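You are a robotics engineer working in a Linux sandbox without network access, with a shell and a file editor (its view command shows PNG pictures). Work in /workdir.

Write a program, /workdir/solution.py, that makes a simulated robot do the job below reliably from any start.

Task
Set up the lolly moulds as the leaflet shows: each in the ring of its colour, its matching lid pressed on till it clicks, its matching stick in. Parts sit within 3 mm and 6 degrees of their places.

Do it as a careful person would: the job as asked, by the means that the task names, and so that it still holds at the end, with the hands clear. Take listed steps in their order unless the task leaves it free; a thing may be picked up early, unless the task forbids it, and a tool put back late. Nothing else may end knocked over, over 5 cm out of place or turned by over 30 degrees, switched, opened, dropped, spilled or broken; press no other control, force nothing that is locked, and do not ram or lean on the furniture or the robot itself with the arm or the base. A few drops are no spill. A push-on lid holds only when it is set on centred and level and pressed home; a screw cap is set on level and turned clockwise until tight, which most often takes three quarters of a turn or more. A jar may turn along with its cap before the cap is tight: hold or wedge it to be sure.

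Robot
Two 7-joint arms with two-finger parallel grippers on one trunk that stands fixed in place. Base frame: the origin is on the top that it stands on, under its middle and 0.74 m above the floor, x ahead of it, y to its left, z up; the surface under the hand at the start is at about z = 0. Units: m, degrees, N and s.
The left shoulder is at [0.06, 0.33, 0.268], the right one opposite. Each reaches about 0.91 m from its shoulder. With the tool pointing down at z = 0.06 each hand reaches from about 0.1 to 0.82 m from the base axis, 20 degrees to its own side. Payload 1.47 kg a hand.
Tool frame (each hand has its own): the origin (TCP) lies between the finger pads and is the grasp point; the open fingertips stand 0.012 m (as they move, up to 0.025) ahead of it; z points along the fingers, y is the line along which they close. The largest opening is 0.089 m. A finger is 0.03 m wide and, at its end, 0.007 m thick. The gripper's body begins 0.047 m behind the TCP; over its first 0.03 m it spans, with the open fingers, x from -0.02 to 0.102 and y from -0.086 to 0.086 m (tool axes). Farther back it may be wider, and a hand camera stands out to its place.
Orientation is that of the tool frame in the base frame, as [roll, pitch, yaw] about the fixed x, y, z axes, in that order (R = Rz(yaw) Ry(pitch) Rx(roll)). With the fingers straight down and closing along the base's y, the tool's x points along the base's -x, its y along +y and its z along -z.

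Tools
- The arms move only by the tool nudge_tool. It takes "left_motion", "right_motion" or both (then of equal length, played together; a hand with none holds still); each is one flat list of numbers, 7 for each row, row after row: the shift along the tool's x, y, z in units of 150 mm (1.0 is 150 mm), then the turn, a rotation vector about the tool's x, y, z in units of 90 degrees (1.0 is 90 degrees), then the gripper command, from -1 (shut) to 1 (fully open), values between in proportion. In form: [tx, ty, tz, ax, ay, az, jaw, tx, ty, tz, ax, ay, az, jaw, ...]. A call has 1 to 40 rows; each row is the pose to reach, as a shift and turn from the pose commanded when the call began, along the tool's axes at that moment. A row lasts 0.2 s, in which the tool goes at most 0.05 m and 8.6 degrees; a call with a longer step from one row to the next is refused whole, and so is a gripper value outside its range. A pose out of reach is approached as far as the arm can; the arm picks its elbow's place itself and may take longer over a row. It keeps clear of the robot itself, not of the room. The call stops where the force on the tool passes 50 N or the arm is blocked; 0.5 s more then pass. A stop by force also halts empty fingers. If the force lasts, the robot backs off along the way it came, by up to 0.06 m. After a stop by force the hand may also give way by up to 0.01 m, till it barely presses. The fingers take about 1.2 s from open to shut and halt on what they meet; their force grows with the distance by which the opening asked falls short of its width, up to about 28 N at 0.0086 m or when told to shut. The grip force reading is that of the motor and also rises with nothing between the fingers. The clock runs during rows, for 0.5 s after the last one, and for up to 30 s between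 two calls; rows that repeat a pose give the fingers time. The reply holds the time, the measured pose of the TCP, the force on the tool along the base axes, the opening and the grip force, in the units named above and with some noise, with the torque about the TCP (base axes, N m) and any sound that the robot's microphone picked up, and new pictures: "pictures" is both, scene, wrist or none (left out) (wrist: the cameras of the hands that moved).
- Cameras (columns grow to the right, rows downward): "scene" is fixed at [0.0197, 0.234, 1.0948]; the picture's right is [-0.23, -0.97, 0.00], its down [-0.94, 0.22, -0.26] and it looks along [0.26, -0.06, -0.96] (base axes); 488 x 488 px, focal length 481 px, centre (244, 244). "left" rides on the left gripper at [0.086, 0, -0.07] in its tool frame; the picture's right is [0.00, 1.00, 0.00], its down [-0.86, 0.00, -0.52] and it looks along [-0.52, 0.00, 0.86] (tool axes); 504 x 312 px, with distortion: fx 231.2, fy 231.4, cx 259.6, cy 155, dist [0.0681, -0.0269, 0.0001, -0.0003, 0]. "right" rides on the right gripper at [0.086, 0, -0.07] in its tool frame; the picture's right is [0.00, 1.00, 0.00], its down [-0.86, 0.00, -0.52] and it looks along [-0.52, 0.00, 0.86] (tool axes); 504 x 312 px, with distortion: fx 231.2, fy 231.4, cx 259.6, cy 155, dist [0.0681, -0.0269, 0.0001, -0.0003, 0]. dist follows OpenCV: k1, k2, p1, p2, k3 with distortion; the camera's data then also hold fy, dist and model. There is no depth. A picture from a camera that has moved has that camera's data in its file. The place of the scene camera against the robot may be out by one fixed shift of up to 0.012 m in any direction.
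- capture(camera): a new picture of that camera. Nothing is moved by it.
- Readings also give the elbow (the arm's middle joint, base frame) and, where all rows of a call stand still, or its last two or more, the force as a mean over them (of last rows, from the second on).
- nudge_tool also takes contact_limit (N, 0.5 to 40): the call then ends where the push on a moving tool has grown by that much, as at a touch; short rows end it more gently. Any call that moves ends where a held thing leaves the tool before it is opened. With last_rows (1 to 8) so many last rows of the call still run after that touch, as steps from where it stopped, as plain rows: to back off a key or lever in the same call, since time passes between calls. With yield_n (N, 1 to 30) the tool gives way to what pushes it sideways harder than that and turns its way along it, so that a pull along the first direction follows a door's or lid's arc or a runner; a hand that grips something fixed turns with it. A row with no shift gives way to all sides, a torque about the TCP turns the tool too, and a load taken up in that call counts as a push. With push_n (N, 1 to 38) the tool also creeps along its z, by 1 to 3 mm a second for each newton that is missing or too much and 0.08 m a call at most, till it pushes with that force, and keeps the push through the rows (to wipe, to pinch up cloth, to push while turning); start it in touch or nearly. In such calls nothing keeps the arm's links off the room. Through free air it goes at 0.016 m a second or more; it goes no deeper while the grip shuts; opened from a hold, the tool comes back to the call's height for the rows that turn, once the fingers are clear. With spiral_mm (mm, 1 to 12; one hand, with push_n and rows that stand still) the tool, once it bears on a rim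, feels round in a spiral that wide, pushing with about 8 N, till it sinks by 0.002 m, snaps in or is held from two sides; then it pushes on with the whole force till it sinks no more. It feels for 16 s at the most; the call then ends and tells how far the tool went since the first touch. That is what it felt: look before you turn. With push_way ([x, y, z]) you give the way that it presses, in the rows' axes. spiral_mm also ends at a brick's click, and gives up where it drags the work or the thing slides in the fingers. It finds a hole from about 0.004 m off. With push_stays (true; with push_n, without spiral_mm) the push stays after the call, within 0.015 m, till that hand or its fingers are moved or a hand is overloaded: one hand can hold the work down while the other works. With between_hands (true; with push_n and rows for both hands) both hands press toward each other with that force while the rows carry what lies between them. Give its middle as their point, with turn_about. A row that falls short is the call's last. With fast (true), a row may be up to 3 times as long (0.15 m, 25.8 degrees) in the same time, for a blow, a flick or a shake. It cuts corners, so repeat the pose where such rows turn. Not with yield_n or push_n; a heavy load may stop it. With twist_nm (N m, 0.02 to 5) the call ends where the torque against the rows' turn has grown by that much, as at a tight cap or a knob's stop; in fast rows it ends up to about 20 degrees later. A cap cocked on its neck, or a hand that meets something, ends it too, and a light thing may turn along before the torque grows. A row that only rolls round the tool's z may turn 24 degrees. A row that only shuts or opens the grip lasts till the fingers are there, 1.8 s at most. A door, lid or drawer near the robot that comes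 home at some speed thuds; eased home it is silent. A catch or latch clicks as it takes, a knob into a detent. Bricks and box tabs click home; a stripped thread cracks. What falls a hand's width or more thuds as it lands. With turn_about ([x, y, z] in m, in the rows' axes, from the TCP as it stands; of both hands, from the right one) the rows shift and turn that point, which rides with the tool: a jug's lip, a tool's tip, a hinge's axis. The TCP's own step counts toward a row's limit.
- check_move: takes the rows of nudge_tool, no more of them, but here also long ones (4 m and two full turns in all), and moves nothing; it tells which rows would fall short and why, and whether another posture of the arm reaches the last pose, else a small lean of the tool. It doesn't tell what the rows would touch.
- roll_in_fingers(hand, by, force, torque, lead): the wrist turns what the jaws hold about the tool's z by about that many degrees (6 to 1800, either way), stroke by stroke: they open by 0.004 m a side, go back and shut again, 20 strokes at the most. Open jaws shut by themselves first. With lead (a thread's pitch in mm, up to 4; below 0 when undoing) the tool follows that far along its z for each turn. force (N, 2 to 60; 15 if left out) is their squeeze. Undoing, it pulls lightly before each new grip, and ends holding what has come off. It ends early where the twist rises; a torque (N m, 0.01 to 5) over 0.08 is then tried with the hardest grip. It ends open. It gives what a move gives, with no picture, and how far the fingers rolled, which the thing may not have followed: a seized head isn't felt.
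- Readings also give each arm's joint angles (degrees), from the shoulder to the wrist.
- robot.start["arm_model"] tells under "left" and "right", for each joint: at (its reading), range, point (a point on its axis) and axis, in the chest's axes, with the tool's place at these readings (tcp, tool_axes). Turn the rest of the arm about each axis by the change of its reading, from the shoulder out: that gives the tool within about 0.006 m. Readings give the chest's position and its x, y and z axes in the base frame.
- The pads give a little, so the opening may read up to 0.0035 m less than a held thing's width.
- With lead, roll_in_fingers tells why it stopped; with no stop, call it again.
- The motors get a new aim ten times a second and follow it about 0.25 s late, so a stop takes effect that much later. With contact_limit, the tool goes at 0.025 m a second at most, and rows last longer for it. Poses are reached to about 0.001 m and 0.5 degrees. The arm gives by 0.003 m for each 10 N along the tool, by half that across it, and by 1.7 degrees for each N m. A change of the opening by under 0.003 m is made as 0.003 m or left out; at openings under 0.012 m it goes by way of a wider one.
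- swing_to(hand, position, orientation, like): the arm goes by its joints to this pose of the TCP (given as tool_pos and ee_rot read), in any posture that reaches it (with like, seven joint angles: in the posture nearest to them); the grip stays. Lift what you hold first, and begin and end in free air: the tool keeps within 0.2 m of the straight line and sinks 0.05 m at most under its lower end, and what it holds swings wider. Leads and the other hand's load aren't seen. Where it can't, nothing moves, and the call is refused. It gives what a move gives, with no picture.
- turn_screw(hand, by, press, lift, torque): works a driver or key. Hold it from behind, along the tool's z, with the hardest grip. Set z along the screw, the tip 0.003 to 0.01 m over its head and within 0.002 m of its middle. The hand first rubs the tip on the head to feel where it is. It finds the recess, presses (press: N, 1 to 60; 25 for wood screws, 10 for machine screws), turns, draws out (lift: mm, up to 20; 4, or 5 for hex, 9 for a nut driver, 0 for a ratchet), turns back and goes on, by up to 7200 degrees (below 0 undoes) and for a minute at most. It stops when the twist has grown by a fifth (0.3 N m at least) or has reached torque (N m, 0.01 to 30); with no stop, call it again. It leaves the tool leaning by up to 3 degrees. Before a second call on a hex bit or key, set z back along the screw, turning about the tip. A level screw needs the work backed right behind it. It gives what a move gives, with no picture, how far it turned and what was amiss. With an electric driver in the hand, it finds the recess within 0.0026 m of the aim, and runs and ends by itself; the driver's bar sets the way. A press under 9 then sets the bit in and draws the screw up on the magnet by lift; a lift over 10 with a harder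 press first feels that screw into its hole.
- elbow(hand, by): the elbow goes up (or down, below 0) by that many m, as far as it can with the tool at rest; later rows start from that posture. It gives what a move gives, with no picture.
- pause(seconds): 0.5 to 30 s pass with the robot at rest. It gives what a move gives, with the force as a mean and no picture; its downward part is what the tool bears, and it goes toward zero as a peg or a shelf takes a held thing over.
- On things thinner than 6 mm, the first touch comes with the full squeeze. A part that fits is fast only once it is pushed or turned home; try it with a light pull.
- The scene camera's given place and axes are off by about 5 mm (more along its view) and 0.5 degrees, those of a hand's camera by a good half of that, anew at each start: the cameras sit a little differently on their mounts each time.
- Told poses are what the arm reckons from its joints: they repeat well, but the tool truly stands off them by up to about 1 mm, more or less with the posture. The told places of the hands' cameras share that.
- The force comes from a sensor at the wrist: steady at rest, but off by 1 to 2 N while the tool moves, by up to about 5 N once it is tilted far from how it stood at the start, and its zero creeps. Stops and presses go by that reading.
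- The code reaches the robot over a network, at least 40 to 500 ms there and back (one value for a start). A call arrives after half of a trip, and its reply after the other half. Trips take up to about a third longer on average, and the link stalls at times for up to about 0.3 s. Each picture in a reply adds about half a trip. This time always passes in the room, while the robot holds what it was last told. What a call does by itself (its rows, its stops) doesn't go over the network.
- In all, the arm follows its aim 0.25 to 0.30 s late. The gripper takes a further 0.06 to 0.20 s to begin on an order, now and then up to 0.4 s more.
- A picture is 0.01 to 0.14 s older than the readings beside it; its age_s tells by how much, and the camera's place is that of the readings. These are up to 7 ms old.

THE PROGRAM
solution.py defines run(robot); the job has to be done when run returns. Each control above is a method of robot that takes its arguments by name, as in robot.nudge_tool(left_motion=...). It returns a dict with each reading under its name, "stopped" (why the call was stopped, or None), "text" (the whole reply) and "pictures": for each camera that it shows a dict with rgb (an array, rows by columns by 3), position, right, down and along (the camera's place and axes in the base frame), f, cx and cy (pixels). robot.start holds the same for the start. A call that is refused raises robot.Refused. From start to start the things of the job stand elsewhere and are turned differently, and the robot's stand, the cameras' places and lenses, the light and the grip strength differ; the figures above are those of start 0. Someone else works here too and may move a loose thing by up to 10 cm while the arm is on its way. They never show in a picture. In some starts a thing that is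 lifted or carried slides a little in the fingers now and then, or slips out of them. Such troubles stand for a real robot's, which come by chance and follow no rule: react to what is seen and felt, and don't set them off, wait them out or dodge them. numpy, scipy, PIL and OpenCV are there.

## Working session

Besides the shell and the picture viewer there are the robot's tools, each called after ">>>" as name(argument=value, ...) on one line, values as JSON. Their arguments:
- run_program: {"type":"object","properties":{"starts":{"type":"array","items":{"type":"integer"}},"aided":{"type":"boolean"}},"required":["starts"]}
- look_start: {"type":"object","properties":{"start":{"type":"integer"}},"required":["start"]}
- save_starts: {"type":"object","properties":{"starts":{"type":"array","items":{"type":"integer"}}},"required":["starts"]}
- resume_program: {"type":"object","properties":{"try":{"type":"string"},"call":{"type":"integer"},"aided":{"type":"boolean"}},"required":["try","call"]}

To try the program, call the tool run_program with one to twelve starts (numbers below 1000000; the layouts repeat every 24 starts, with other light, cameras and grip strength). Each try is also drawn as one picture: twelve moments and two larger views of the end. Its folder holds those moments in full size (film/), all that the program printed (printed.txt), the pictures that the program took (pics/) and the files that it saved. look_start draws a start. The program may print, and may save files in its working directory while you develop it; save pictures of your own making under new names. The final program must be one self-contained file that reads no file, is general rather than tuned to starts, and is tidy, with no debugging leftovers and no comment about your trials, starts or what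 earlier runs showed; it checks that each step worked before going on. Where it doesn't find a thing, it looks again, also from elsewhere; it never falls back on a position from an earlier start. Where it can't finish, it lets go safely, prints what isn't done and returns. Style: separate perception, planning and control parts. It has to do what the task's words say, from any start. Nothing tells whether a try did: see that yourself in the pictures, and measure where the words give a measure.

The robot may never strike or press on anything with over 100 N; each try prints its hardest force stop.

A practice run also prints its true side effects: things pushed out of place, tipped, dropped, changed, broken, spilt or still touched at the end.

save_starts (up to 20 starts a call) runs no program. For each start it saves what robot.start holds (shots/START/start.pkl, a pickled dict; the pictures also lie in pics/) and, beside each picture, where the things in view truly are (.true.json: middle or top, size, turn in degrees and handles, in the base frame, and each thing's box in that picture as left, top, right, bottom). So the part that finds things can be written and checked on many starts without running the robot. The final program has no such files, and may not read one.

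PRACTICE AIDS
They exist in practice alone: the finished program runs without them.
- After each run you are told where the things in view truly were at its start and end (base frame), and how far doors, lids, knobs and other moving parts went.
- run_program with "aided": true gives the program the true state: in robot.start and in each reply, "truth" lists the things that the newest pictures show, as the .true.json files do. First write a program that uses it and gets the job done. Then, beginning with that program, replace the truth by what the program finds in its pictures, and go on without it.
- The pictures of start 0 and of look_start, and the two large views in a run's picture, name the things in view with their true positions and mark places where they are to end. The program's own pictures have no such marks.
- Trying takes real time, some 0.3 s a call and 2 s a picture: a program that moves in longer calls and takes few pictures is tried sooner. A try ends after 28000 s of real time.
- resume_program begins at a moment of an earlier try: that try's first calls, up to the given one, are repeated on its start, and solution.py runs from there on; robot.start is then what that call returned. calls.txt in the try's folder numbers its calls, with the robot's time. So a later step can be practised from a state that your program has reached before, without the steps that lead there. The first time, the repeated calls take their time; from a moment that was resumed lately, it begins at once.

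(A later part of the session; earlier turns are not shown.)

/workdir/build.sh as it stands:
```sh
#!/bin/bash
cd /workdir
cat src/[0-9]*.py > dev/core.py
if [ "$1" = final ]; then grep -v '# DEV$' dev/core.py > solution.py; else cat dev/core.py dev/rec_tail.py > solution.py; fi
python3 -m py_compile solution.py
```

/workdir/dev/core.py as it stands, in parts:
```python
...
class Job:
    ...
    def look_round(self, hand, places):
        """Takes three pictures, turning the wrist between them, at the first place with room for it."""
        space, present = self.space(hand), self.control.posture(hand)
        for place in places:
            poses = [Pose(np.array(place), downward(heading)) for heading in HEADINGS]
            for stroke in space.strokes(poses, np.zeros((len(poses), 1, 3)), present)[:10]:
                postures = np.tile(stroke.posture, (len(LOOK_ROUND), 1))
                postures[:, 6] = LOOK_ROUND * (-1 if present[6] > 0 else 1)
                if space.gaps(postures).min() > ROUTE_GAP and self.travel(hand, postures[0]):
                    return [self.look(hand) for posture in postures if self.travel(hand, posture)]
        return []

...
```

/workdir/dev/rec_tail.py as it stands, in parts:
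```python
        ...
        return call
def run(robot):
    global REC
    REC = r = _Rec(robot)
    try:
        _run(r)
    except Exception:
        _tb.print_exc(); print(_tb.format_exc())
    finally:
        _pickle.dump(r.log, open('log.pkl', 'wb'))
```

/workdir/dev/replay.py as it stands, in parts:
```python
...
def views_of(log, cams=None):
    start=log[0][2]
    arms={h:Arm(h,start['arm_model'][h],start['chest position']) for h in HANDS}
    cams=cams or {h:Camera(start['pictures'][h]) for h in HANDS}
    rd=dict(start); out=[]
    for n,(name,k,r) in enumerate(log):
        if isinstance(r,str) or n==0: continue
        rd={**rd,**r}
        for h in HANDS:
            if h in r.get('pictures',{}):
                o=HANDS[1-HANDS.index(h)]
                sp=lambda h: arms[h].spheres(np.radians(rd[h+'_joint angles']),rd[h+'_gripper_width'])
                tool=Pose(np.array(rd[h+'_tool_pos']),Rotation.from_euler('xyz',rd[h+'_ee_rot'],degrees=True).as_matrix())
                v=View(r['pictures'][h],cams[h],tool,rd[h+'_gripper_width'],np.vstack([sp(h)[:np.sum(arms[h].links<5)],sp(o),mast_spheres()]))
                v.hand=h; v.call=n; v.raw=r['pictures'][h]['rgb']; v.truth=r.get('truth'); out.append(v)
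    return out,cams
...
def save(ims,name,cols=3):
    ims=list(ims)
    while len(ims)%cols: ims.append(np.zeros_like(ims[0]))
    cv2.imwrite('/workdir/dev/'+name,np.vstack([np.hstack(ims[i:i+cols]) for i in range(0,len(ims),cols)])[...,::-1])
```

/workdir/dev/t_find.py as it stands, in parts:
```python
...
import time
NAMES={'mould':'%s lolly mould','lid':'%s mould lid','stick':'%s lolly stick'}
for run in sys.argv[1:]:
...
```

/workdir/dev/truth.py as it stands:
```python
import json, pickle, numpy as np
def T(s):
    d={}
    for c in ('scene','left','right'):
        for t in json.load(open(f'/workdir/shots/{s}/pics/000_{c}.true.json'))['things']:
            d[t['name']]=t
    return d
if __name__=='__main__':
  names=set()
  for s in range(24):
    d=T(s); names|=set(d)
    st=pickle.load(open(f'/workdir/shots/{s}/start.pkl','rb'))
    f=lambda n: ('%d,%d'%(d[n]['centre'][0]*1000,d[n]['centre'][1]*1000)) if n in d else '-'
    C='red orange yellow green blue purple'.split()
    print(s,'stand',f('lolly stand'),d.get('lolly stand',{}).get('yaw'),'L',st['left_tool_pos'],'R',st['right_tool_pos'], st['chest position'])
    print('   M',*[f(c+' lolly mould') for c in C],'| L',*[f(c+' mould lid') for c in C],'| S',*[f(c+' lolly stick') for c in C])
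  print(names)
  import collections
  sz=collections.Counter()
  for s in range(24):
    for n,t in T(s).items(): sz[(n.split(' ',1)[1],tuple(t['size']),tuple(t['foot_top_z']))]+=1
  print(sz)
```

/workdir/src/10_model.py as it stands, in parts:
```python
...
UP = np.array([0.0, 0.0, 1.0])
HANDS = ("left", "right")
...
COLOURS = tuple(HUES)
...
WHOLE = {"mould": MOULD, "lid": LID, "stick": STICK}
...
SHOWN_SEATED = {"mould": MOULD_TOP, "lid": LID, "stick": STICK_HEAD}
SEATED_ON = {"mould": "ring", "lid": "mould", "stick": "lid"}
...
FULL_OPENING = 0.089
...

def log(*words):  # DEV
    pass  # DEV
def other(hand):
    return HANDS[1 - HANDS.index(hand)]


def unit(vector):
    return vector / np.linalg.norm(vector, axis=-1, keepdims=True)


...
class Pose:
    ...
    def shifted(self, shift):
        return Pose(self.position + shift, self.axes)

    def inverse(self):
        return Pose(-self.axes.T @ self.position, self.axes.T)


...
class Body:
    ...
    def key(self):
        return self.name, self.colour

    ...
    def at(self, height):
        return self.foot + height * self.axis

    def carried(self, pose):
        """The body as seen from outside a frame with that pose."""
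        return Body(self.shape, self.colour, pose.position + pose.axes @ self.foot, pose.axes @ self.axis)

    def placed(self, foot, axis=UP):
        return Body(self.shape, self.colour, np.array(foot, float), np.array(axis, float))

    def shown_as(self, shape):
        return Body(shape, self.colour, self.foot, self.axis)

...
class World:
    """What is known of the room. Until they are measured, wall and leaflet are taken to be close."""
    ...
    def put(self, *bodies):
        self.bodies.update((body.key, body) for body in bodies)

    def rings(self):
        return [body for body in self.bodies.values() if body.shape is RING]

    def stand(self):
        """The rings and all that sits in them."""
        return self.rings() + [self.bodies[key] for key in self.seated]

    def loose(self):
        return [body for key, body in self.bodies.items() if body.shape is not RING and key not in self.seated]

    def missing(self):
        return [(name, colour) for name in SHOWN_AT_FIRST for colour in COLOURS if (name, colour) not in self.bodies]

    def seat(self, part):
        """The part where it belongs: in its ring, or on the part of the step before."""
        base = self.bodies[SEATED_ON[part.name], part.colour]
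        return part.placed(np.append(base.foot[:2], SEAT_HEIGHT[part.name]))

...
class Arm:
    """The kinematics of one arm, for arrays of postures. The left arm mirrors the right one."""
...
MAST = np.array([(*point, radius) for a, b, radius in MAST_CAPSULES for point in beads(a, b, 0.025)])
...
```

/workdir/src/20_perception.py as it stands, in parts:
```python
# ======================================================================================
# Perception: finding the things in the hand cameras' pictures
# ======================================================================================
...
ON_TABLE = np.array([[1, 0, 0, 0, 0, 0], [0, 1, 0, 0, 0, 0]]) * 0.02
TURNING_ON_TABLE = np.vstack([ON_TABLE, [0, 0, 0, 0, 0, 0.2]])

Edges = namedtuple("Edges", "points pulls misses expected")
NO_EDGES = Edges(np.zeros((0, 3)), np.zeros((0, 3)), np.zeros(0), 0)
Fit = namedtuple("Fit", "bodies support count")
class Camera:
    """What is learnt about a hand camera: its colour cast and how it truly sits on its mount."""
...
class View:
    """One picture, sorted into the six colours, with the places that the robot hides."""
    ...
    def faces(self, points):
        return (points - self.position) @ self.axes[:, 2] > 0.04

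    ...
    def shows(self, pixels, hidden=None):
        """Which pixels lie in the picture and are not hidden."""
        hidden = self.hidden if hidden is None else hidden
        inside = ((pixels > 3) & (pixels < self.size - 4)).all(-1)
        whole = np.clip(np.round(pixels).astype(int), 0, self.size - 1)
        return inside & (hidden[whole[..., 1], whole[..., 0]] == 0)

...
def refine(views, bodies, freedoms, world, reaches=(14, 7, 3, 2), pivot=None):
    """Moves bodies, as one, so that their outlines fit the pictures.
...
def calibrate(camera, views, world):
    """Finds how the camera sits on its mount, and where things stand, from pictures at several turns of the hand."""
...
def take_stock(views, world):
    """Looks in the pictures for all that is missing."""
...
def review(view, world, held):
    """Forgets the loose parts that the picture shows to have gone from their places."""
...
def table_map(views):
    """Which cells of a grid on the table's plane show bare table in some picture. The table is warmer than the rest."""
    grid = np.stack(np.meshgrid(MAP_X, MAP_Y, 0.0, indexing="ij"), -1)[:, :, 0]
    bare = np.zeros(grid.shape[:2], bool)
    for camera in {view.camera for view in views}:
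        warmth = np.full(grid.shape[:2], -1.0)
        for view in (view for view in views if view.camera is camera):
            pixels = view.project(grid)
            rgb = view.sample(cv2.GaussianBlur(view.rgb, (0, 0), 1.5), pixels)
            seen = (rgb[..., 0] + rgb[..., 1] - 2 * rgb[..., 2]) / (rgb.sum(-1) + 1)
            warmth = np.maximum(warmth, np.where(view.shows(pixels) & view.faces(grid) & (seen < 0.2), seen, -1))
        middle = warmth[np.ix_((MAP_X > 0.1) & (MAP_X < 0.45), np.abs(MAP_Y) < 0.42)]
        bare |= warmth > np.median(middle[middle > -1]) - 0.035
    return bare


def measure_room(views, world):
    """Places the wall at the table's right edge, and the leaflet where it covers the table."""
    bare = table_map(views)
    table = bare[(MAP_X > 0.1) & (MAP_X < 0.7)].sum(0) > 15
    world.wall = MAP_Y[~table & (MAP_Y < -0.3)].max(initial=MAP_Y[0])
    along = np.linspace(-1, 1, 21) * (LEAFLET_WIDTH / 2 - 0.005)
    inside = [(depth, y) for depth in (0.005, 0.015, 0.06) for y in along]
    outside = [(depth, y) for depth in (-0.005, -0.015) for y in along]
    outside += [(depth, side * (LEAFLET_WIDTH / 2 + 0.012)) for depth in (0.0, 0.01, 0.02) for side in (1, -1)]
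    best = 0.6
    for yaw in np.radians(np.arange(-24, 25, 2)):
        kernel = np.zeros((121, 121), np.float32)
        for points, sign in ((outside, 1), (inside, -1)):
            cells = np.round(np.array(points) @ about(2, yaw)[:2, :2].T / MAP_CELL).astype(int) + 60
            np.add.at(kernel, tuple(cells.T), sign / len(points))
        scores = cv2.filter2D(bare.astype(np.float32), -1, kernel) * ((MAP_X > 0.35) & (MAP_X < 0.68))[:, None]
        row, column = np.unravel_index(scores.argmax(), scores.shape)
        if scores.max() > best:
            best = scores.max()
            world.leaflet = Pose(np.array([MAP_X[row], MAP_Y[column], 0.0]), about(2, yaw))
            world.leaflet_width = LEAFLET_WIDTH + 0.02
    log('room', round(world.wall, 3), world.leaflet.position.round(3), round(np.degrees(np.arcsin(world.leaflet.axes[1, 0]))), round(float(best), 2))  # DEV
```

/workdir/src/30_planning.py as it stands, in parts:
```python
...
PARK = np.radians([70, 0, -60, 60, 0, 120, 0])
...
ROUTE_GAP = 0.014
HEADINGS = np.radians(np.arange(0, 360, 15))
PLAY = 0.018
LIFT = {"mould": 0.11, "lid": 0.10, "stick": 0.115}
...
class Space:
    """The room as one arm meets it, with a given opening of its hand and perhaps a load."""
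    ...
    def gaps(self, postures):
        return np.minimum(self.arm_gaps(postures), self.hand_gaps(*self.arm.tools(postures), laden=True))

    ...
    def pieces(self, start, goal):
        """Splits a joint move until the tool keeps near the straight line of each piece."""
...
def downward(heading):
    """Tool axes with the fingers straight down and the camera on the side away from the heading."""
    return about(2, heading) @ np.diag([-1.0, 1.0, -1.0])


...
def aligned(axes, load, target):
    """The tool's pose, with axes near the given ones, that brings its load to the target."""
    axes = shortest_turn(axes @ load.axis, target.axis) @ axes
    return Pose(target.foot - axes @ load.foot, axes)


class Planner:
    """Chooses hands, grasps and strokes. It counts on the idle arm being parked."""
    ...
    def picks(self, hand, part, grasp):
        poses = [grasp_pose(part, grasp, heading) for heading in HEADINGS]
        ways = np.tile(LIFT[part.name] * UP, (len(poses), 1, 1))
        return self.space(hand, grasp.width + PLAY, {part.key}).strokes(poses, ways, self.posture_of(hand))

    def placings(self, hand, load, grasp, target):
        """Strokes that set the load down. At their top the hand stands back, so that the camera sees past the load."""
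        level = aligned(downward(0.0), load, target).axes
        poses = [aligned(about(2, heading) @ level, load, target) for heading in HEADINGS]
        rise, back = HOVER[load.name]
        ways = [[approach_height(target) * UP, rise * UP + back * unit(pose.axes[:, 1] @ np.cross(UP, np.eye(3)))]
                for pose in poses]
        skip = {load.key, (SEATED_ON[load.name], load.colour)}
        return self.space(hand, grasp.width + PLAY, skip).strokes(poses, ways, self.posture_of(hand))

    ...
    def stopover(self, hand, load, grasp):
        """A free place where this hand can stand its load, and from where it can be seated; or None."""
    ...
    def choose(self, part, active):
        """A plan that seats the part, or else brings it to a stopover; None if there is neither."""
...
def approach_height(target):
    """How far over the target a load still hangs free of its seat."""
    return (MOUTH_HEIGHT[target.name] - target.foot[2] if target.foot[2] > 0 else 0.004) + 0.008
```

```bash
cd /workdir; sed -i 's/back \* unit(pose.axes\[:, 1\] @ np.cross(UP, np.eye(3)))\]/back * unit(np.cross(pose.axes[:, 1], UP))]/' src/30_planning.py
cat > src/40_control.py <<'EOF'


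# ======================================================================================
# Control: the robot's calls
# ======================================================================================

ROW_SHIFT, ROW_TURN = 0.15, np.pi / 2
STEP_SHIFT, STEP_TURN = 0.035, np.radians(7.5)
TOUCH_STEP, TOUCH_FORCE = 0.004, 4.0


class Setback(Exception):
    """A step did not go as planned; the job takes stock and tries again."""


class Control:
    """Sends moves and keeps the latest readings, and the opening that each hand was last told."""

    def __init__(self, robot):
        self.robot = robot
        self.reading = robot.start
        self.jaws = {hand: FULL_OPENING for hand in HANDS}

    def tool(self, hand):
        return Pose(np.array(self.reading[hand + "_tool_pos"], float),
                    Rotation.from_euler("xyz", self.reading[hand + "_ee_rot"], degrees=True).as_matrix())

    def posture(self, hand):
        return np.radians(self.reading[hand + "_joint angles"])

    def opening(self, hand):
        return self.reading[hand + "_gripper_width"]

    def stopped(self):
        return self.reading["stopped"]

    def heard(self, *sounds):
        return any(sound in str(self.reading.get("heard", "")) for sound in sounds)

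    def picture(self, hand):
        """The hand camera's picture that came with the last reply, else a new one."""
        pictures, self.reading = self.reading["pictures"], {**self.reading, "pictures": {}}
        return pictures[hand] if hand in pictures else self.robot.capture(camera=hand)["pictures"][hand]

    def swing(self, hand, pose, posture):
        """A joint move; False if it was refused."""
        angles = Rotation.from_matrix(pose.axes).as_euler("xyz", degrees=True)
        try:
            self.reading = self.robot.swing_to(hand=hand, position=pose.position.tolist(),
                                               orientation=angles.tolist(), like=np.degrees(posture).tolist())
        except self.robot.Refused:
            return False
        if self.stopped():
            raise Setback(self.stopped())
        return True

    def glide(self, hand, *poses, look=False):
        """Moves the tool through free air, in straight lines through some poses."""
        rows = self._rows(hand, poses, STEP_SHIFT)
        self._nudge(hand, rows + rows[-1:] * look, **{"pictures": "wrist"} if look else {})
        log('glide err', ((self.tool(hand).position - poses[-1].position) * 1000).round(1), np.degrees(Rotation.from_matrix(self.tool(hand).axes @ poses[-1].axes.T).as_rotvec()).round(1))  # DEV
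        if self.stopped() or np.linalg.norm(self.tool(hand).position - poses[-1].position) > 0.008:
            raise Setback(self.stopped() or "a move fell short")

    def feel(self, hand, *poses):
        """Moves the tool slowly through some poses, and stops at a touch."""
        self._nudge(hand, self._rows(hand, poses, TOUCH_STEP), contact_limit=TOUCH_FORCE)
        log('feel err', ((self.tool(hand).position - poses[-1].position) * 1000).round(1), np.degrees(Rotation.from_matrix(self.tool(hand).axes @ poses[-1].axes.T).as_rotvec()).round(1))  # DEV

    def grip(self, hand, opening):
        """Drives the fingers to an opening, waits for them and gives the opening that they came to."""
        if opening != self.jaws[hand]:
            self.jaws[hand] = opening
            self._nudge(hand, [np.zeros(6)])
        return self.opening(hand)

    def push(self, hand, force, **options):
        """Presses downward with that force, from a touch."""
        way = self.tool(hand).axes.T @ -UP
        if way[2] < 0.99:
            options["push_way"] = way.tolist()
        self._nudge(hand, [np.zeros(6)] * 5, push_n=force, **options)

    def _rows(self, hand, poses, step):
        start = self.tool(hand)
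        rows = [np.zeros(6)]
        for pose in poses:
            row = np.append((pose.position - start.position) @ start.axes,
                            Rotation.from_matrix(start.axes.T @ pose.axes).as_rotvec())
            change = row - rows[-1]
            count = int(max(np.linalg.norm(change[:3]) / step, np.linalg.norm(change[3:]) / STEP_TURN)) + 1
            rows += list(np.linspace(rows[-1], row, min(count, 30) + 1)[1:])
        return rows[1:]

    def _nudge(self, hand, rows, **options):
        jaw = np.clip(2 * self.jaws[hand] / FULL_OPENING - 1, -1, 1)
        motion = [float(value) for row in rows for value in (*row[:3] / ROW_SHIFT, *row[3:] / ROW_TURN, jaw)]
        try:
            self.reading = self.robot.nudge_tool(**{hand + "_motion": motion}, **options)
        except self.robot.Refused as refusal:
            raise Setback(f"a move was refused: {refusal}")
EOF
cat > src/50_job.py <<'EOF'


# ======================================================================================
# The job
# ======================================================================================

LOOK_ROUND = np.radians([-120, 0, 120])
VIEWPOINTS = (("right", 0.34, -0.2), ("left", 0.34, 0.22), ("right", 0.32, -0.44), ("left", 0.32, 0.44),
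              ("right", 0.34, 0.0), ("right", 0.26, -0.6))
PRESS_FORCES = (26, 38)
ATTEMPTS = 5

# What a hand holds: the grasp, and the part in the tool frame.
Load = namedtuple("Load", "grasp part")


class Job:
    def __init__(self, robot):
        start = robot.start
        self.control = Control(robot)
        self.arms = {hand: Arm(hand, start["arm_model"][hand], start["chest position"]) for hand in HANDS}
        self.cameras = {hand: Camera(start["pictures"][hand]) for hand in HANDS}
        self.world = World()
        self.planner = Planner(self.world, self.arms, self.control.posture)
        self.hand = "right"
        self.load = None
        spheres = self.arm_spheres("right")
        self.world.wall = min(self.world.wall, (spheres[:, 1] - spheres[:, 3]).min() - 0.005)

    # ---- moving ----

    def arm_spheres(self, hand):
        return self.arms[hand].spheres(self.control.posture(hand), self.control.opening(hand))

    def space(self):
        """The room for the working hand as things stand."""
        load = self.load and self.load.part
        return Space(self.world, self.hand, self.arms[self.hand], self.arm_spheres(other(self.hand)),
                     self.control.opening(self.hand), load, {load and load.key})

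    def travel(self, goal):
        """Takes the working arm to a posture; False if there is no way."""
        hand, space = self.hand, self.space()
        route = space.route(self.control.posture(hand), goal)
        if route is None: log('no route', hand, np.degrees(self.control.posture(hand)).round(), np.degrees(goal).round(), space.gaps(np.array([self.control.posture(hand), goal])).round(3))  # DEV
        for waypoint in route or ():
            if np.abs(waypoint - self.control.posture(hand)).max() > 0.015:
                for posture in space.pieces(self.control.posture(hand), waypoint):
                    if not self.control.swing(hand, self.arms[hand].tool(posture), posture):
                        return False
        return route is not None

    def reach(self, strokes):
        """Goes to the top of the best stroke that there is a way to."""
        for stroke in strokes[:30:5]:
            if self.travel(stroke.posture):
                log('stroke', self.hand, round(stroke.cost, 2), np.degrees(stroke.posture).round())  # DEV
                return stroke
        raise Setback("no clear way for the arm")

    def work_with(self, hand):
        """Parks the other arm and makes this one the working one."""
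        self.hand = other(hand)
        self.travel(PARK)
        self.hand = hand

    # ---- looking ----

    def view(self):
        hand = self.hand
        own = self.arm_spheres(hand)[:np.sum(self.arms[hand].links < 5)]
        return View(self.control.picture(hand), self.cameras[hand], self.control.tool(hand),
                    self.control.opening(hand), np.vstack([own, self.arm_spheres(other(hand)), MAST]))

    def look(self):
        """Takes a picture and brings what is known up to date with it."""
        view = self.view()
        if self.load:
            self.check_load(view)
        review(view, self.world, self.load and self.load.part.key)
        take_stock([view], self.world)
        return view

    def look_round(self, hand, places):
        """Takes three pictures, turning the wrist between them, at the first place with room for it."""
        self.work_with(hand)
        space, present = self.space(), self.control.posture(hand)
        for place in places:
            poses = [Pose(np.array(place), downward(heading)) for heading in HEADINGS]
            for stroke in space.strokes(poses, np.zeros((len(poses), 1, 3)), present)[:10]:
                postures = np.tile(stroke.posture, (len(LOOK_ROUND), 1))
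                postures[:, 6] = LOOK_ROUND * (-1 if present[6] > 0 else 1)
                if space.gaps(postures).min() > ROUTE_GAP and self.travel(postures[0]):
                    return [self.view() for posture in postures if self.travel(posture)]
        return []

    def look_from(self, viewpoint):
        hand, x, y = viewpoint
        return self.look_round(hand, [(x + ahead, y, 0.3) for ahead in (0, 0.04, 0.08)])

    def survey(self):
        """Finds the room's limits and all the things, and learns how the cameras sit."""
        views = self.look_from(VIEWPOINTS[0]) + self.look_from(VIEWPOINTS[1])
        measure_room(views, self.world)
        take_stock(views, self.world)
        for viewpoint in VIEWPOINTS[2:]:
            if self.world.missing():
                views += self.look_from(viewpoint)
                take_stock(views, self.world)
        if not self.world.rings():
            raise Setback("the stand was not found")
        middle = np.mean([ring.foot for ring in self.world.rings()], 0)
        for hand in (self.hand, other(self.hand)):
            away = unit((middle - self.arms[hand].shoulder) * [1, 1, 0])
            shifts = [far * way for far in (0, 0.05, 0.1) for way in (away, np.eye(3)[0], -away)]
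            views += self.look_round(hand, [middle + 0.18 * UP + shift for shift in shifts])
            calibrate(self.cameras[hand], [view for view in views if view.camera is self.cameras[hand]], self.world)
        take_stock(views, self.world)

    def locate(self, key):
        """The part as last seen; if it has gone, it is looked for from one place after another."""
        views = []
        for viewpoint in VIEWPOINTS:
            if key not in self.world.bodies:
                views += self.look_from(viewpoint)
                take_stock(views, self.world)
        if key not in self.world.bodies:
            raise Setback("it was not found")
        return self.world.bodies[key]

    def sight(self, view, part):
        """Measures where a part stands that should be near its known place."""
        fit = refine([view], [part], ON_TABLE, self.world)
        log('sight', part.key, ((fit.bodies[0].foot - part.foot) * 1000).round(1), round(fit.support, 2), fit.count, (fit.bodies[0].foot * 1000).round(1))  # DEV
        if fit.support < 0.55 or fit.count < 20:
            raise Setback("it is not where it was")
        self.world.put(fit.bodies[0])
        return fit.bodies[0]

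    def sight_seat(self, view, part):
        """Measures where the stand is, and what the part is to sit on."""
        fit = refine([view], self.world.stand(), TURNING_ON_TABLE, self.world, (8, 4, 2))
        log('stand', ((fit.bodies[0].foot - self.world.stand()[0].foot) * 1000).round(1), round(fit.support, 2), fit.count)  # DEV
        if fit.support < 0.5 or fit.count < 60:
            raise Setback("the stand is not where it was")
        self.world.put(*fit.bodies)
        if part.name != "mould":
            base = self.world.bodies[SEATED_ON[part.name], part.colour]
            fit = refine([view], [base], 0.05 * ON_TABLE, self.world, (4, 2))
            log('base', base.key, ((fit.bodies[0].foot - base.foot) * 1000).round(1), round(fit.support, 2), fit.count, 'to ring', ((fit.bodies[0].foot - self.world.bodies['ring', base.colour].foot) * 1000).round(1)[:2])  # DEV
            self.world.put(*fit.bodies)
        return self.world.seat(part)

    def check_load(self, view):
        """Makes sure that the part is still held, and measures how it sits in the fingers."""
        grasp, part = self.load
        if self.control.opening(self.hand) < 0.4 * grasp.width:
            raise Setback("it slipped from the fingers")
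        tool = view.tool
        self.world.put(part.carried(tool))
        freedoms = (IN_FINGERS.reshape(-1, 3) @ tool.axes.T).reshape(-1, 6)
        fit = refine([view], [part.carried(tool)], freedoms, self.world, pivot=part.carried(tool).at(grasp.tip + 0.005))
        seen = fit.bodies[0].carried(tool.inverse())
        log('load', part.key, ((seen.foot - part.foot) * 1000).round(1), np.degrees(seen.axis - part.axis).round(1), round(fit.support, 2), fit.count, 'abs', (seen.foot * 1000).round(1), np.degrees(seen.axis[:2]).round(1))  # DEV
        if fit.support > 0.6 and False:
            self.load = Load(grasp, seen)

    # ---- handling ----

    def pick(self, part, plan):
        """Takes a part, looking at it from above and again from just over it."""
        hand, grasp, control = plan.hand, plan.grasp, self.control
        self.work_with(hand)
        stroke = self.reach(self.planner.picks(hand, part, grasp))
        control.grip(hand, grasp.width + PLAY)
        over = (part.height - grasp.tip + 0.01 + 0.015 * abs(grasp.tilt)) * UP
        work = stroke.work.shifted(self.sight(self.look(), part).foot - part.foot)
        control.glide(hand, work.shifted(over), look=True)
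        seen = self.sight(self.look(), part.placed(part.foot + work.position - stroke.work.position, part.axis))
        work = stroke.work.shifted(seen.foot - part.foot)
        control.feel(hand, work.shifted(over - 0.003 * UP), work)
        if control.tool(hand).position[2] > work.position[2] + 0.003:
            raise Setback("the fingers met something on the way down")
        width = control.grip(hand, 0.0)
        if abs(width - grasp.width) > 0.005:
            raise Setback("the fingers did not close on it")
        held = seen.shown_as(WHOLE[part.name]).carried(control.tool(hand).inverse())
        log('held', width, (held.foot * 1000).round(1), np.degrees(held.axis[:2]).round(1))  # DEV
        self.load = Load(grasp, held.placed(held.foot * [1, 0, 1], unit(held.axis * [1, 0, 1])))
        control.glide(hand, work.shifted(LIFT[part.name] * UP), look=True)
        self.look()

    def place(self):
        """Seats the held part, or stands it at a stopover if this hand or this grasp cannot seat it."""
        hand, control, (grasp, part) = self.hand, self.control, self.load
        target = self.world.seat(part)
        strokes = self.planner.placings(hand, part, grasp, target) if grasp.seats else []
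        seating = bool(strokes)
        if not seating:
            target = self.planner.stopover(hand, part, grasp)
            if target is None:
                raise Setback("no place to set it down")
            strokes = self.planner.placings(hand, part, grasp, target)
        stroke = self.reach(strokes)
        view = self.look()
        if seating:
            target = self.sight_seat(view, part)
        over = approach_height(target) * UP
        work = aligned(stroke.work.axes, self.load.part, target)
        control.glide(hand, work.shifted(over + 0.012 * UP), work.shifted(over), look=True)
        self.check_load(self.view())
        work = aligned(stroke.work.axes, self.load.part, target)
        control.feel(hand, work.shifted(over - 0.003 * UP), work.shifted(-0.003 * UP))
        high = control.tool(hand).position[2] - work.position[2]
        log('high', round(high * 1000, 1))  # DEV
        if high > 0.004:
            raise Setback("it did not go in")
        if seating and part.name == "lid":
            self.press_home()
        control.grip(hand, grasp.width + PLAY - 0.003)
        self.load = None
        self.world.put(target.shown_as(SHOWN_SEATED[part.name]) if seating else target)
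        if seating:
            self.world.seated.add(part.key)
        control.glide(hand, work.shifted(over + 0.012 * UP), work.shifted(stroke.top.position - stroke.work.position), look=True)
        view = self.look()
        fit = refine([view], [self.world.bodies[part.key]], ON_TABLE, self.world, (6, 3, 2)) if part.key in self.world.bodies else None  # DEV
        if fit: log('placed', part.key, ((fit.bodies[0].foot - target.foot) * 1000).round(1), round(fit.support, 2), fit.count)  # DEV

    def press_home(self):
        for force in PRESS_FORCES:
            self.control.push(self.hand, force)
            if self.control.heard("snap", "click"):
                return
        raise Setback("it did not click")

    def recover(self):
        """After a setback: lets go of what is not properly held, and rises."""
        hand, control = self.hand, self.control
        if self.load and control.opening(hand) < 0.4 * self.load.grasp.width:
            self.world.bodies.pop(self.load.part.key, None)
            self.load = None
        if not self.load:
            control.grip(hand, max(0.03, control.opening(hand) + 0.012 * (control.jaws[hand] == 0)))
        tool = control.tool(hand)
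        control.glide(hand, tool.shifted(max(0.0, 0.22 - tool.position[2]) * UP), look=True)
        self.look()

    def set_up(self, key):
        """Tries to get one part seated."""
        for _ in range(ATTEMPTS):
            try:
                if not self.load:
                    part = self.locate(key)
                    plan = self.planner.choose(part, self.hand)
                    log('==', key, (part.foot * 1000).round(), plan)  # DEV
                    if plan is None:
                        print('no plan', key, part.foot.round(3))  # DEV
                        return
                    if not plan.grasp.seats or plan.grasp.tilt: print('special', key, part.foot.round(3), plan.hand, plan.grasp)  # DEV
                    self.pick(part, plan)
                self.place()
            except Setback as setback:
                print(f"{key[1]} {key[0]}: {setback}")
                log('SETBACK', key, setback)  # DEV
                self.recover()
            if key in self.world.seated:
                return
        if self.load: raise Setback('stuck with load')  # DEV

    def run(self):
        self.survey()
        for name in WHOLE:
            side = 1 if self.hand == "right" else -1
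            def order(colour):
                return side * self.world.bodies[name, colour].foot[1] if (name, colour) in self.world.bodies else 9
            for colour in sorted(COLOURS, key=order):
                if name == "mould" or (SEATED_ON[name], colour) in self.world.seated:
                    self.set_up((name, colour))
        self.travel(PARK)
        left = [f"{colour} {name}" for name in WHOLE for colour in COLOURS if (name, colour) not in self.world.seated]
        print("Not done: " + ", ".join(left) if left else "All six moulds are set up.")


def run(robot):
    Job(robot).run()
EOF
python3 - <<'EOF'
p='/workdir/src/20_perception.py'; s=open(p).read()
s=s.replace('''
Edges = namedtuple''','''IN_FINGERS = np.diag([0.003, 0.0005, 0.003, 0.01, 0.06, 0.0])[:5]

Edges = namedtuple''',1)
open(p,'w').write(s)
p='/workdir/dev/rec_tail.py'; s=open(p).read()
s=s.replace("def run(robot):\n    global REC","def log(*words):\n    print('     ', *words, file=REC.f, flush=True)\ndef run(robot):\n    global REC")
open(p,'w').write(s)
EOF
./build.sh; cd dev; cat > t_survey.py <<'EOF'
from replay import *
from truth import T
import time
core.log=print
for run in sys.argv[1:]:
    lg=load(run); vs,c=views_of(lg); vs=vs[:6]
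    w=World(); t0=time.time(); measure_room(vs,w); t1=time.time()
    core.log=lambda *a:None
    take_stock(vs,w); core.log=print; print('missing',w.missing(),round(t1-t0,1),round(time.time()-t1,1))
    for h in HANDS:
        t0=time.time(); calibrate(c[h],[v for v in vs if v.hand==h],w); print(round(time.time()-t0,1))
    tr=T(int(run.split('start')[1])%24)
    for v in vs:
        for t in v.truth or []: tr[t['name']]=t
    NAMES={'mould':'%s lolly mould','lid':'%s mould lid','stick':'%s lolly stick'}
    print([(1000*np.linalg.norm(b.foot[:2]-tr[NAMES[b.name]%b.colour]['centre'][:2])).round(1).item() for b in w.loose() if NAMES[b.name]%b.colour in tr])
    st=lg[0][2]; arms={h:Arm(h,st['arm_model'][h],st['chest position']) for h in HANDS}
    pl=Planner(w,arms,lambda h:PARK)
    for name in WHOLE:
        for col in COLOURS:
            if (name,col) not in w.bodies: continue
            t0=time.time(); part=w.bodies[name,col]; plan=pl.choose(part,'right')
            print(name,col,part.foot.round(2),plan and (round(plan.cost,1),plan.hand,plan.grasp.seats,round(np.degrees(plan.grasp.tilt))),round(time.time()-t0,1),end=' | ')
            w.put(w.seat(part).shown_as(SHOWN_SEATED[name])); w.seated.add(part.key)
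        print()
        if w.missing() and name=='lid': break
EOF
python3 t_survey.py 005_start0 005_start1 005_start23 | sed 's/np.float64//g'
```

```text
Traceback (most recent call last):
  File "/workdir/dev/t_survey.py", line 6, in <module>
    lg=load(run); vs,c=views_of(lg); vs=vs[:6]
                       ~~~~~~~~^^^^
  File "/workdir/dev/replay.py", line 20, in views_of
    v=View(r['pictures'][h],cams[h],tool,rd[h+'_gripper_width'],np.vstack([sp(h)[:np.sum(arms[h].links<5)],sp(o),mast_spheres()]))
                                                                                                                 ^^^^^^^^^^^^
NameError: name 'mast_spheres' is not defined. Did you mean: 'hand_spheres'?
```

```bash
cd /workdir/dev; sed -i 's/mast_spheres()/MAST/' replay.py; python3 t_survey.py 005_start0 005_start1 005_start23 | sed 's/np.float64//g'
```

```text
room -0.465 [0.55 0.39 0.  ] 0 0.78
missing [] 0.1 1.1
calib True 2509 0.96 [ 0.6 -0.2 -1.7] [ 0.02 -0.05 -0.06] swell -0.21
0.2
calib True 1141 0.96 [-1.7  3.8  2.2] [-0.06  0.12  0.16] swell -0.27
0.2
[1.1, 1.9, 0.6, 0.2, 1.5, 1.1, 2.1, 3.8, 1.2, 1.3, 0.7, 2.7, 2.3, 0.6, 1.7]
mould red [ 0.41  0.27 -0.  ] ((1.1), 'right', True, 0) 0.3 | mould orange [ 0.45  0.47 -0.  ] ((2.8), 'left', True, 0) 0.2 | mould yellow [ 0.18  0.42 -0.  ] ((4.8), 'left', True, 0) 0.1 | mould green [0.47 0.15 0.  ] ((1.2), 'right', True, 0) 0.3 | mould blue [ 0.26  0.35 -0.  ] ((6.8), 'left', True, 0) 0.3 | mould purple [ 0.47  0.35 -0.  ] ((3.7), 'left', True, 0) 0.2 | 
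lid red [ 0.26 -0.28  0.  ] ((3.6), 'left', True, 0) 0.3 | lid orange [ 0.49  0.02 -0.  ] ((1.9), 'right', True, 0) 0.3 | lid yellow [ 0.15 -0.   -0.  ] ((2.2), 'right', True, 0) 0.3 | lid green [0.28 0.01 0.  ] ((2.0), 'right', True, 0) 0.3 | lid blue [ 0.09  0.1  -0.  ] ((2.1), 'right', True, 0) 0.3 | lid purple [ 0.53 -0.14  0.  ] ((2.2), 'right', True, 0) 0.4 | 
stick red [ 0.39 -0.02  0.01] ((3.1), 'right', True, 0) 0.3 | stick orange [0.39 0.1  0.01] ((3.0), 'right', True, 0) 0.3 | stick yellow [ 0.39 -0.06  0.01] ((3.2), 'right', True, 0) 0.3 | stick green [ 0.39 -0.09  0.01] ((3.3), 'right', True, 0) 0.3 | stick blue [0.39 0.06 0.01] ((3.1), 'right', True, 0) 0.3 | stick purple [0.39 0.02 0.01] ((3.1), 'right', True, 0) 0.3 | 
room -0.655 [0.54 0.22 0.  ] -6 0.73
missing [] 0.1 1.4
calib True 1637 0.98 [-0.1 -1.8 -1.4] [-0.21 -0.3  -0.29] swell -0.03
0.2
calib True 1821 0.96 [-0.6  1.7 -7.6] [0.06 0.11 0.  ] swell -0.25
0.2
[0.3, 0.6, 0.3, 0.4, 0.7, 0.6, 3.1, 2.2, 5.6, 3.3, 3.0, 0.4, 1.4, 1.4, 2.2]
mould red [ 0.31  0.22 -0.  ] ((1.4), 'right', True, 0) 0.4 | mould orange [ 0.22  0.12 -0.  ] ((1.3), 'right', True, 0) 0.3 | mould yellow [ 0.3   0.34 -0.  ] ((3.3), 'left', True, 0) 0.3 | mould green [ 0.46  0.14 -0.  ] ((2.6), 'right', True, 0) 0.3 | mould blue [0.4  0.31 0.  ] ((3.4), 'left', True, 0) 0.2 | mould purple [0.18 0.23 0.  ] ((2.4), 'right', True, 0) 0.3 | 
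lid red [ 0.48 -0.14  0.  ] ((3.3), 'right', True, 0) 0.3 | lid orange [ 0.57 -0.15  0.  ] ((2.1), 'right', True, 0) 0.3 | lid yellow [ 0.37  0.11 -0.  ] ((2.0), 'right', True, 0) 0.3 | lid green [ 0.08 -0.15  0.  ] ((3.4), 'left', True, 0) 0.3 | lid blue [ 0.29 -0.19  0.  ] ((2.9), 'left', True, 0) 0.3 | lid purple [ 0.51 -0.31  0.  ] ((2.4), 'right', True, 0) 0.2 | 
stick red [ 0.39 -0.22  0.01] ((3.8), 'right', True, 0) 0.3 | stick orange [ 0.4  -0.11  0.01] ((3.2), 'right', True, 0) 0.3 | stick yellow [ 0.39 -0.26  0.01] ((3.4), 'right', True, 0) 0.3 | stick green [ 0.39 -0.3   0.01] ((3.8), 'right', True, 0) 0.3 | stick blue [ 0.4  -0.14  0.01] ((3.4), 'right', True, 0) 0.3 | stick purple [ 0.4  -0.18  0.01] ((3.4), 'right', True, 0) 0.3 | 
room -0.815 [0.45 0.   0.  ] 0 0.6
missing [('lid', 'blue')] 0.1 1.2
calib True 938 0.94 [5.5 0.9 1.6] [ 0.3  -0.06 -0.14] swell 0.22
0.1
calib True 2253 0.96 [-1.4  0.1  3. ] [ 0.07 -0.11  0.01] swell -0.15
0.2
[0.1, 0.6, 1.0, 0.5, 0.4, 0.7, 0.3, 1.3, 0.4, 0.1, 1.1, 4.3, 0.8, 0.7, 0.8, 0.8]
mould red [0.27 0.09 0.  ] ((1.4), 'right', True, 0) 0.3 | mould orange [0.03 0.14 0.  ] ((1.7), 'right', True, 0) 0.3 | mould yellow [ 0.34  0.02 -0.  ] ((2.1), 'left', True, 0) 0.3 | mould green [ 0.09 -0.08 -0.  ] ((2.1), 'left', True, 0) 0.3 | mould blue [ 0.13  0.03 -0.  ] ((2.4), 'right', True, 0) 0.3 | mould purple [0.28 0.27 0.  ] ((2.4), 'right', True, 0) 0.3 | 
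lid red [ 0.08 -0.44  0.  ] ((7.2), 'right', True, 0) 0.1 | lid orange [ 0.19 -0.43 -0.  ] ((4.5), 'right', True, 0) 0.2 | lid yellow [ 0.41 -0.34  0.  ] ((3.2), 'right', True, 0) 0.2 | lid green [ 0.05 -0.22 -0.  ] ((7.4), 'right', True, 0) 0.2 | lid purple [ 0.41 -0.58  0.  ] ((2.6), 'right', True, 0) 0.2 | 
```

```bash
cd /workdir/dev; cat > t_map.py <<'EOF'
from replay import *
core.log=print
ims=[]
for run in sys.argv[1:]:
    vs,c=views_of(load(run)); vs=vs[:6]; w=World(); measure_room(vs,w)
    im=np.repeat(table_map(vs)[...,None].astype(np.uint8)*200,3,2)
    p=[(w.leaflet.position+w.leaflet.axes[:,1]*s*0.21)[:2] for s in (1,-1)]
    p=[(int((q[1]+0.9)/0.005),int(q[0]/0.005)) for q in p]
    cv2.line(im,p[0],p[1],(255,0,0),1); im[:,int((w.wall+0.9)/0.005)]=(0,0,255)
    ims.append(im[::-1,::-1])
save(ims,'a.png',3)
EOF
python3 t_map.py 005_start0 005_start1 005_start23
```

```text
room -0.465 [0.55 0.39 0.  ] 0 0.78
room -0.655 [0.54 0.22 0.  ] -6 0.73
room -0.815 [0.45 0.   0.  ] 0 0.6
```

View /workdir/dev/a.png

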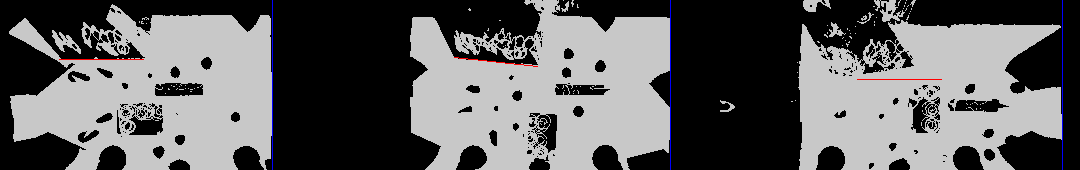

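```bash
cd /workdir; python3 - <<'EOF'
p='/workdir/src/20_perception.py'; s=open(p).read()
s=s.replace('''            warmth = np.maximum(warmth, np.where(view.shows(pixels) & view.faces(grid) & (seen < 0.2), seen, -1))
''','''            seen = np.where(view.shows(pixels) & view.faces(grid) & (seen < 0.2), seen, -1)
            warmth = np.maximum(warmth, cv2.morphologyEx(seen, cv2.MORPH_OPEN, np.ones((5, 5), np.uint8)))
''').replace("best = 0.6\n","best = 0.55\n")
open(p,'w').write(s)
EOF
./build.sh; cd dev; python3 t_map.py 005_start0 005_start1 005_start23
```

```text
room -0.465 [0.37  0.885 0.   ] 0 0.77
room -0.655 [0.54 0.22 0.  ] -4 0.92
room -0.82 [0.57  0.235 0.   ] -18 0.56
```

>>> run_program(starts=[0], aided=true)

```text
start 0: the program ran to its end; ended at 186 s after 143 calls; force stops 0; side effects: ly mould yellow is still touched; picture: runs/006_start0/film.png
truly, at the start (base frame, m): lolly stand middle [0.26, 0.19, 0.021], turned -90.0 degrees; red lolly mould middle [0.416, 0.27, 0.038], turned 172.0 degrees; red lolly stick middle [0.395, -0.019, 0.064], turned -90.0 degrees; orange lolly mould middle [0.458, 0.464, 0.038], turned 90.0 degrees; orange lolly stick middle [0.395, 0.095, 0.064], turned -90.0 degrees; yellow lolly mould middle [0.182, 0.42, 0.038], turned 169.0 degrees; yellow lolly stick middle [0.395, -0.057, 0.064], turned -90.0 degrees; green lolly mould middle [0.469, 0.146, 0.038], turned 57.0 degrees; green lolly stick middle [0.395, -0.095, 0.064], turned -90.0 degrees; blue lolly mould middle [0.264, 0.354, 0.038], turned 23.0 degrees; blue lolly stick middle [0.395, 0.057, 0.064], turned -90.0 degrees; purple lolly mould middle [0.474, 0.35, 0.038], turned 179.0 degrees; purple lolly stick middle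 [0.395, 0.019, 0.064], turned -90.0 degrees; red mould lid middle [0.263, -0.275, 0.012], turned 49.0 degrees; orange mould lid middle [0.486, 0.018, 0.012], turned 37.0 degrees; yellow mould lid middle [0.151, -0.001, 0.012], turned 118.0 degrees
truly, at the end (base frame, m): lolly stand middle [0.26, 0.19, 0.021], turned -90.0 degrees; red lolly mould middle [0.294, 0.258, 0.044], turned -158.0 degrees; red lolly stick middle [0.395, -0.019, 0.064], turned -90.0 degrees; orange lolly mould middle [0.458, 0.464, 0.038], turned 90.0 degrees; orange lolly stick middle [0.395, 0.095, 0.064], turned -90.0 degrees; yellow lolly mould middle [0.407, 0.499, 0.212], turned 104.0 degrees; yellow lolly stick middle [0.395, -0.057, 0.064], turned -90.0 degrees; green lolly mould middle [0.227, 0.257, 0.044], turned 88.0 degrees; green lolly stick middle [0.395, -0.095, 0.064], turned -90.0 degrees; blue lolly mould middle [0.226, 0.189, 0.044], turned -52.0 degrees; blue lolly stick middle [0.395, 0.057, 0.064], turned -90.0 degrees; purple lolly mould middle [0.226, 0.123, 0.044], turned 150.0 degrees; purple lolly stick middle [0.395, 0.019, 0.064], turned -90.0 degrees; red mould lid middle [0.263, -0.275, 0.012], turned 49.0 degrees; orange mould lid middle [0.486, 0.018, 0.012], turned 37.0 degrees; yellow mould lid middle [0.151, -0.001, 0.012], turned 118.0 degrees
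0148376375211, 0.18532365644750537, 0.32479988205174604] [31.05846632922106, -32.8058273104796, -10.81548178717114, 151.743832660758, 60.07899313467532, 11.738336148651062, -83.03027501581226] it found no way there; nothing moved
REFUSED swing_to [0.4900645250333778, 0.1800791762752535, 0.32219475302658335] [35.08648849326185, -32.88222730947785, -14.618566377698494, 151.72405457268863, 57.919930121050996, 11.793756884781624, -88.69126872334067] it found no way there; nothing moved
REFUSED swing_to [0.48990499987139047, 0.18050860894855236, 0.32242113478307594] [34.77009692189953, -32.93330135793587, -14.279153948308325, 151.79181071872216, 58.02310556632166, 11.71581619458927, 1.2385032321165617] it found no way there; nothing moved
REFUSED swing_to [0.4914483394944761, 0.19156990685632047, 0.3303425298522024] [25.420612856139286, -33.16158067053877, -5.438884944718296, 151.75205344362513, 63.06667643307146, 11.854908173762508, 4.454298216682473] it found no way there; nothing moved
REFUSED swing_to [0.49060409270613803, 0.18391654388717865, 0.3241586153604154] [32.028417352867194, -32.84342993694234, -11.676961719439324, 151.78265969416964, 59.48700905569135, 11.694923857403476, 14.998977832279966] it found no way there; nothing moved
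REFUSED swing_to [0.4915501782682013, 0.1900074761794659, 0.3284296868968165] [27.054277746157595, -32.976562350216625, -7.035474739117917, 151.73142023756355, 62.234033116262886, 11.822211640391316, -77.36484606427435] it found no way there; nothing moved
yellow mould: no clear way for the arm
Traceback (most recent call last):
  File "solution.py", line 1532, in run
    _run(r)
    ~~~~^^^
  File "solution.py", line 1495, in run
    Job(robot).run()
    ~~~~~~~~~~~~~~^^
  File "solution.py", line 1488, in run
    self.set_up((name, colour))
    ~~~~~~~~~~~^^^^^^^^^^^^^^^^
  File "solution.py", line 1478, in set_up
    if self.load: raise Setback('stuck with load')  # DEV
                  ^^^^^^^^^^^^^^^^^^^^^^^^^^^^^^^^
<run_path>.Setback: stuck with load
Traceback (most recent call last):
  File "solution.py", line 1532, in run
    _run(r)
    ~~~~^^^
  File "solution.py", line 1495, in run
    Job(robot).run()
    ~~~~~~~~~~~~~~^^
  File "solution.py", line 1488, in run
    self.set_up((name, colour))
    ~~~~~~~~~~~^^^^^^^^^^^^^^^^
  File "solution.py", line 1478, in set_up
    if self.load: raise Setback('stuck with load')  # DEV
                  ^^^^^^^^^^^^^^^^^^^^^^^^^^^^^^^^
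<run_path>.Setback: stuck with load
```

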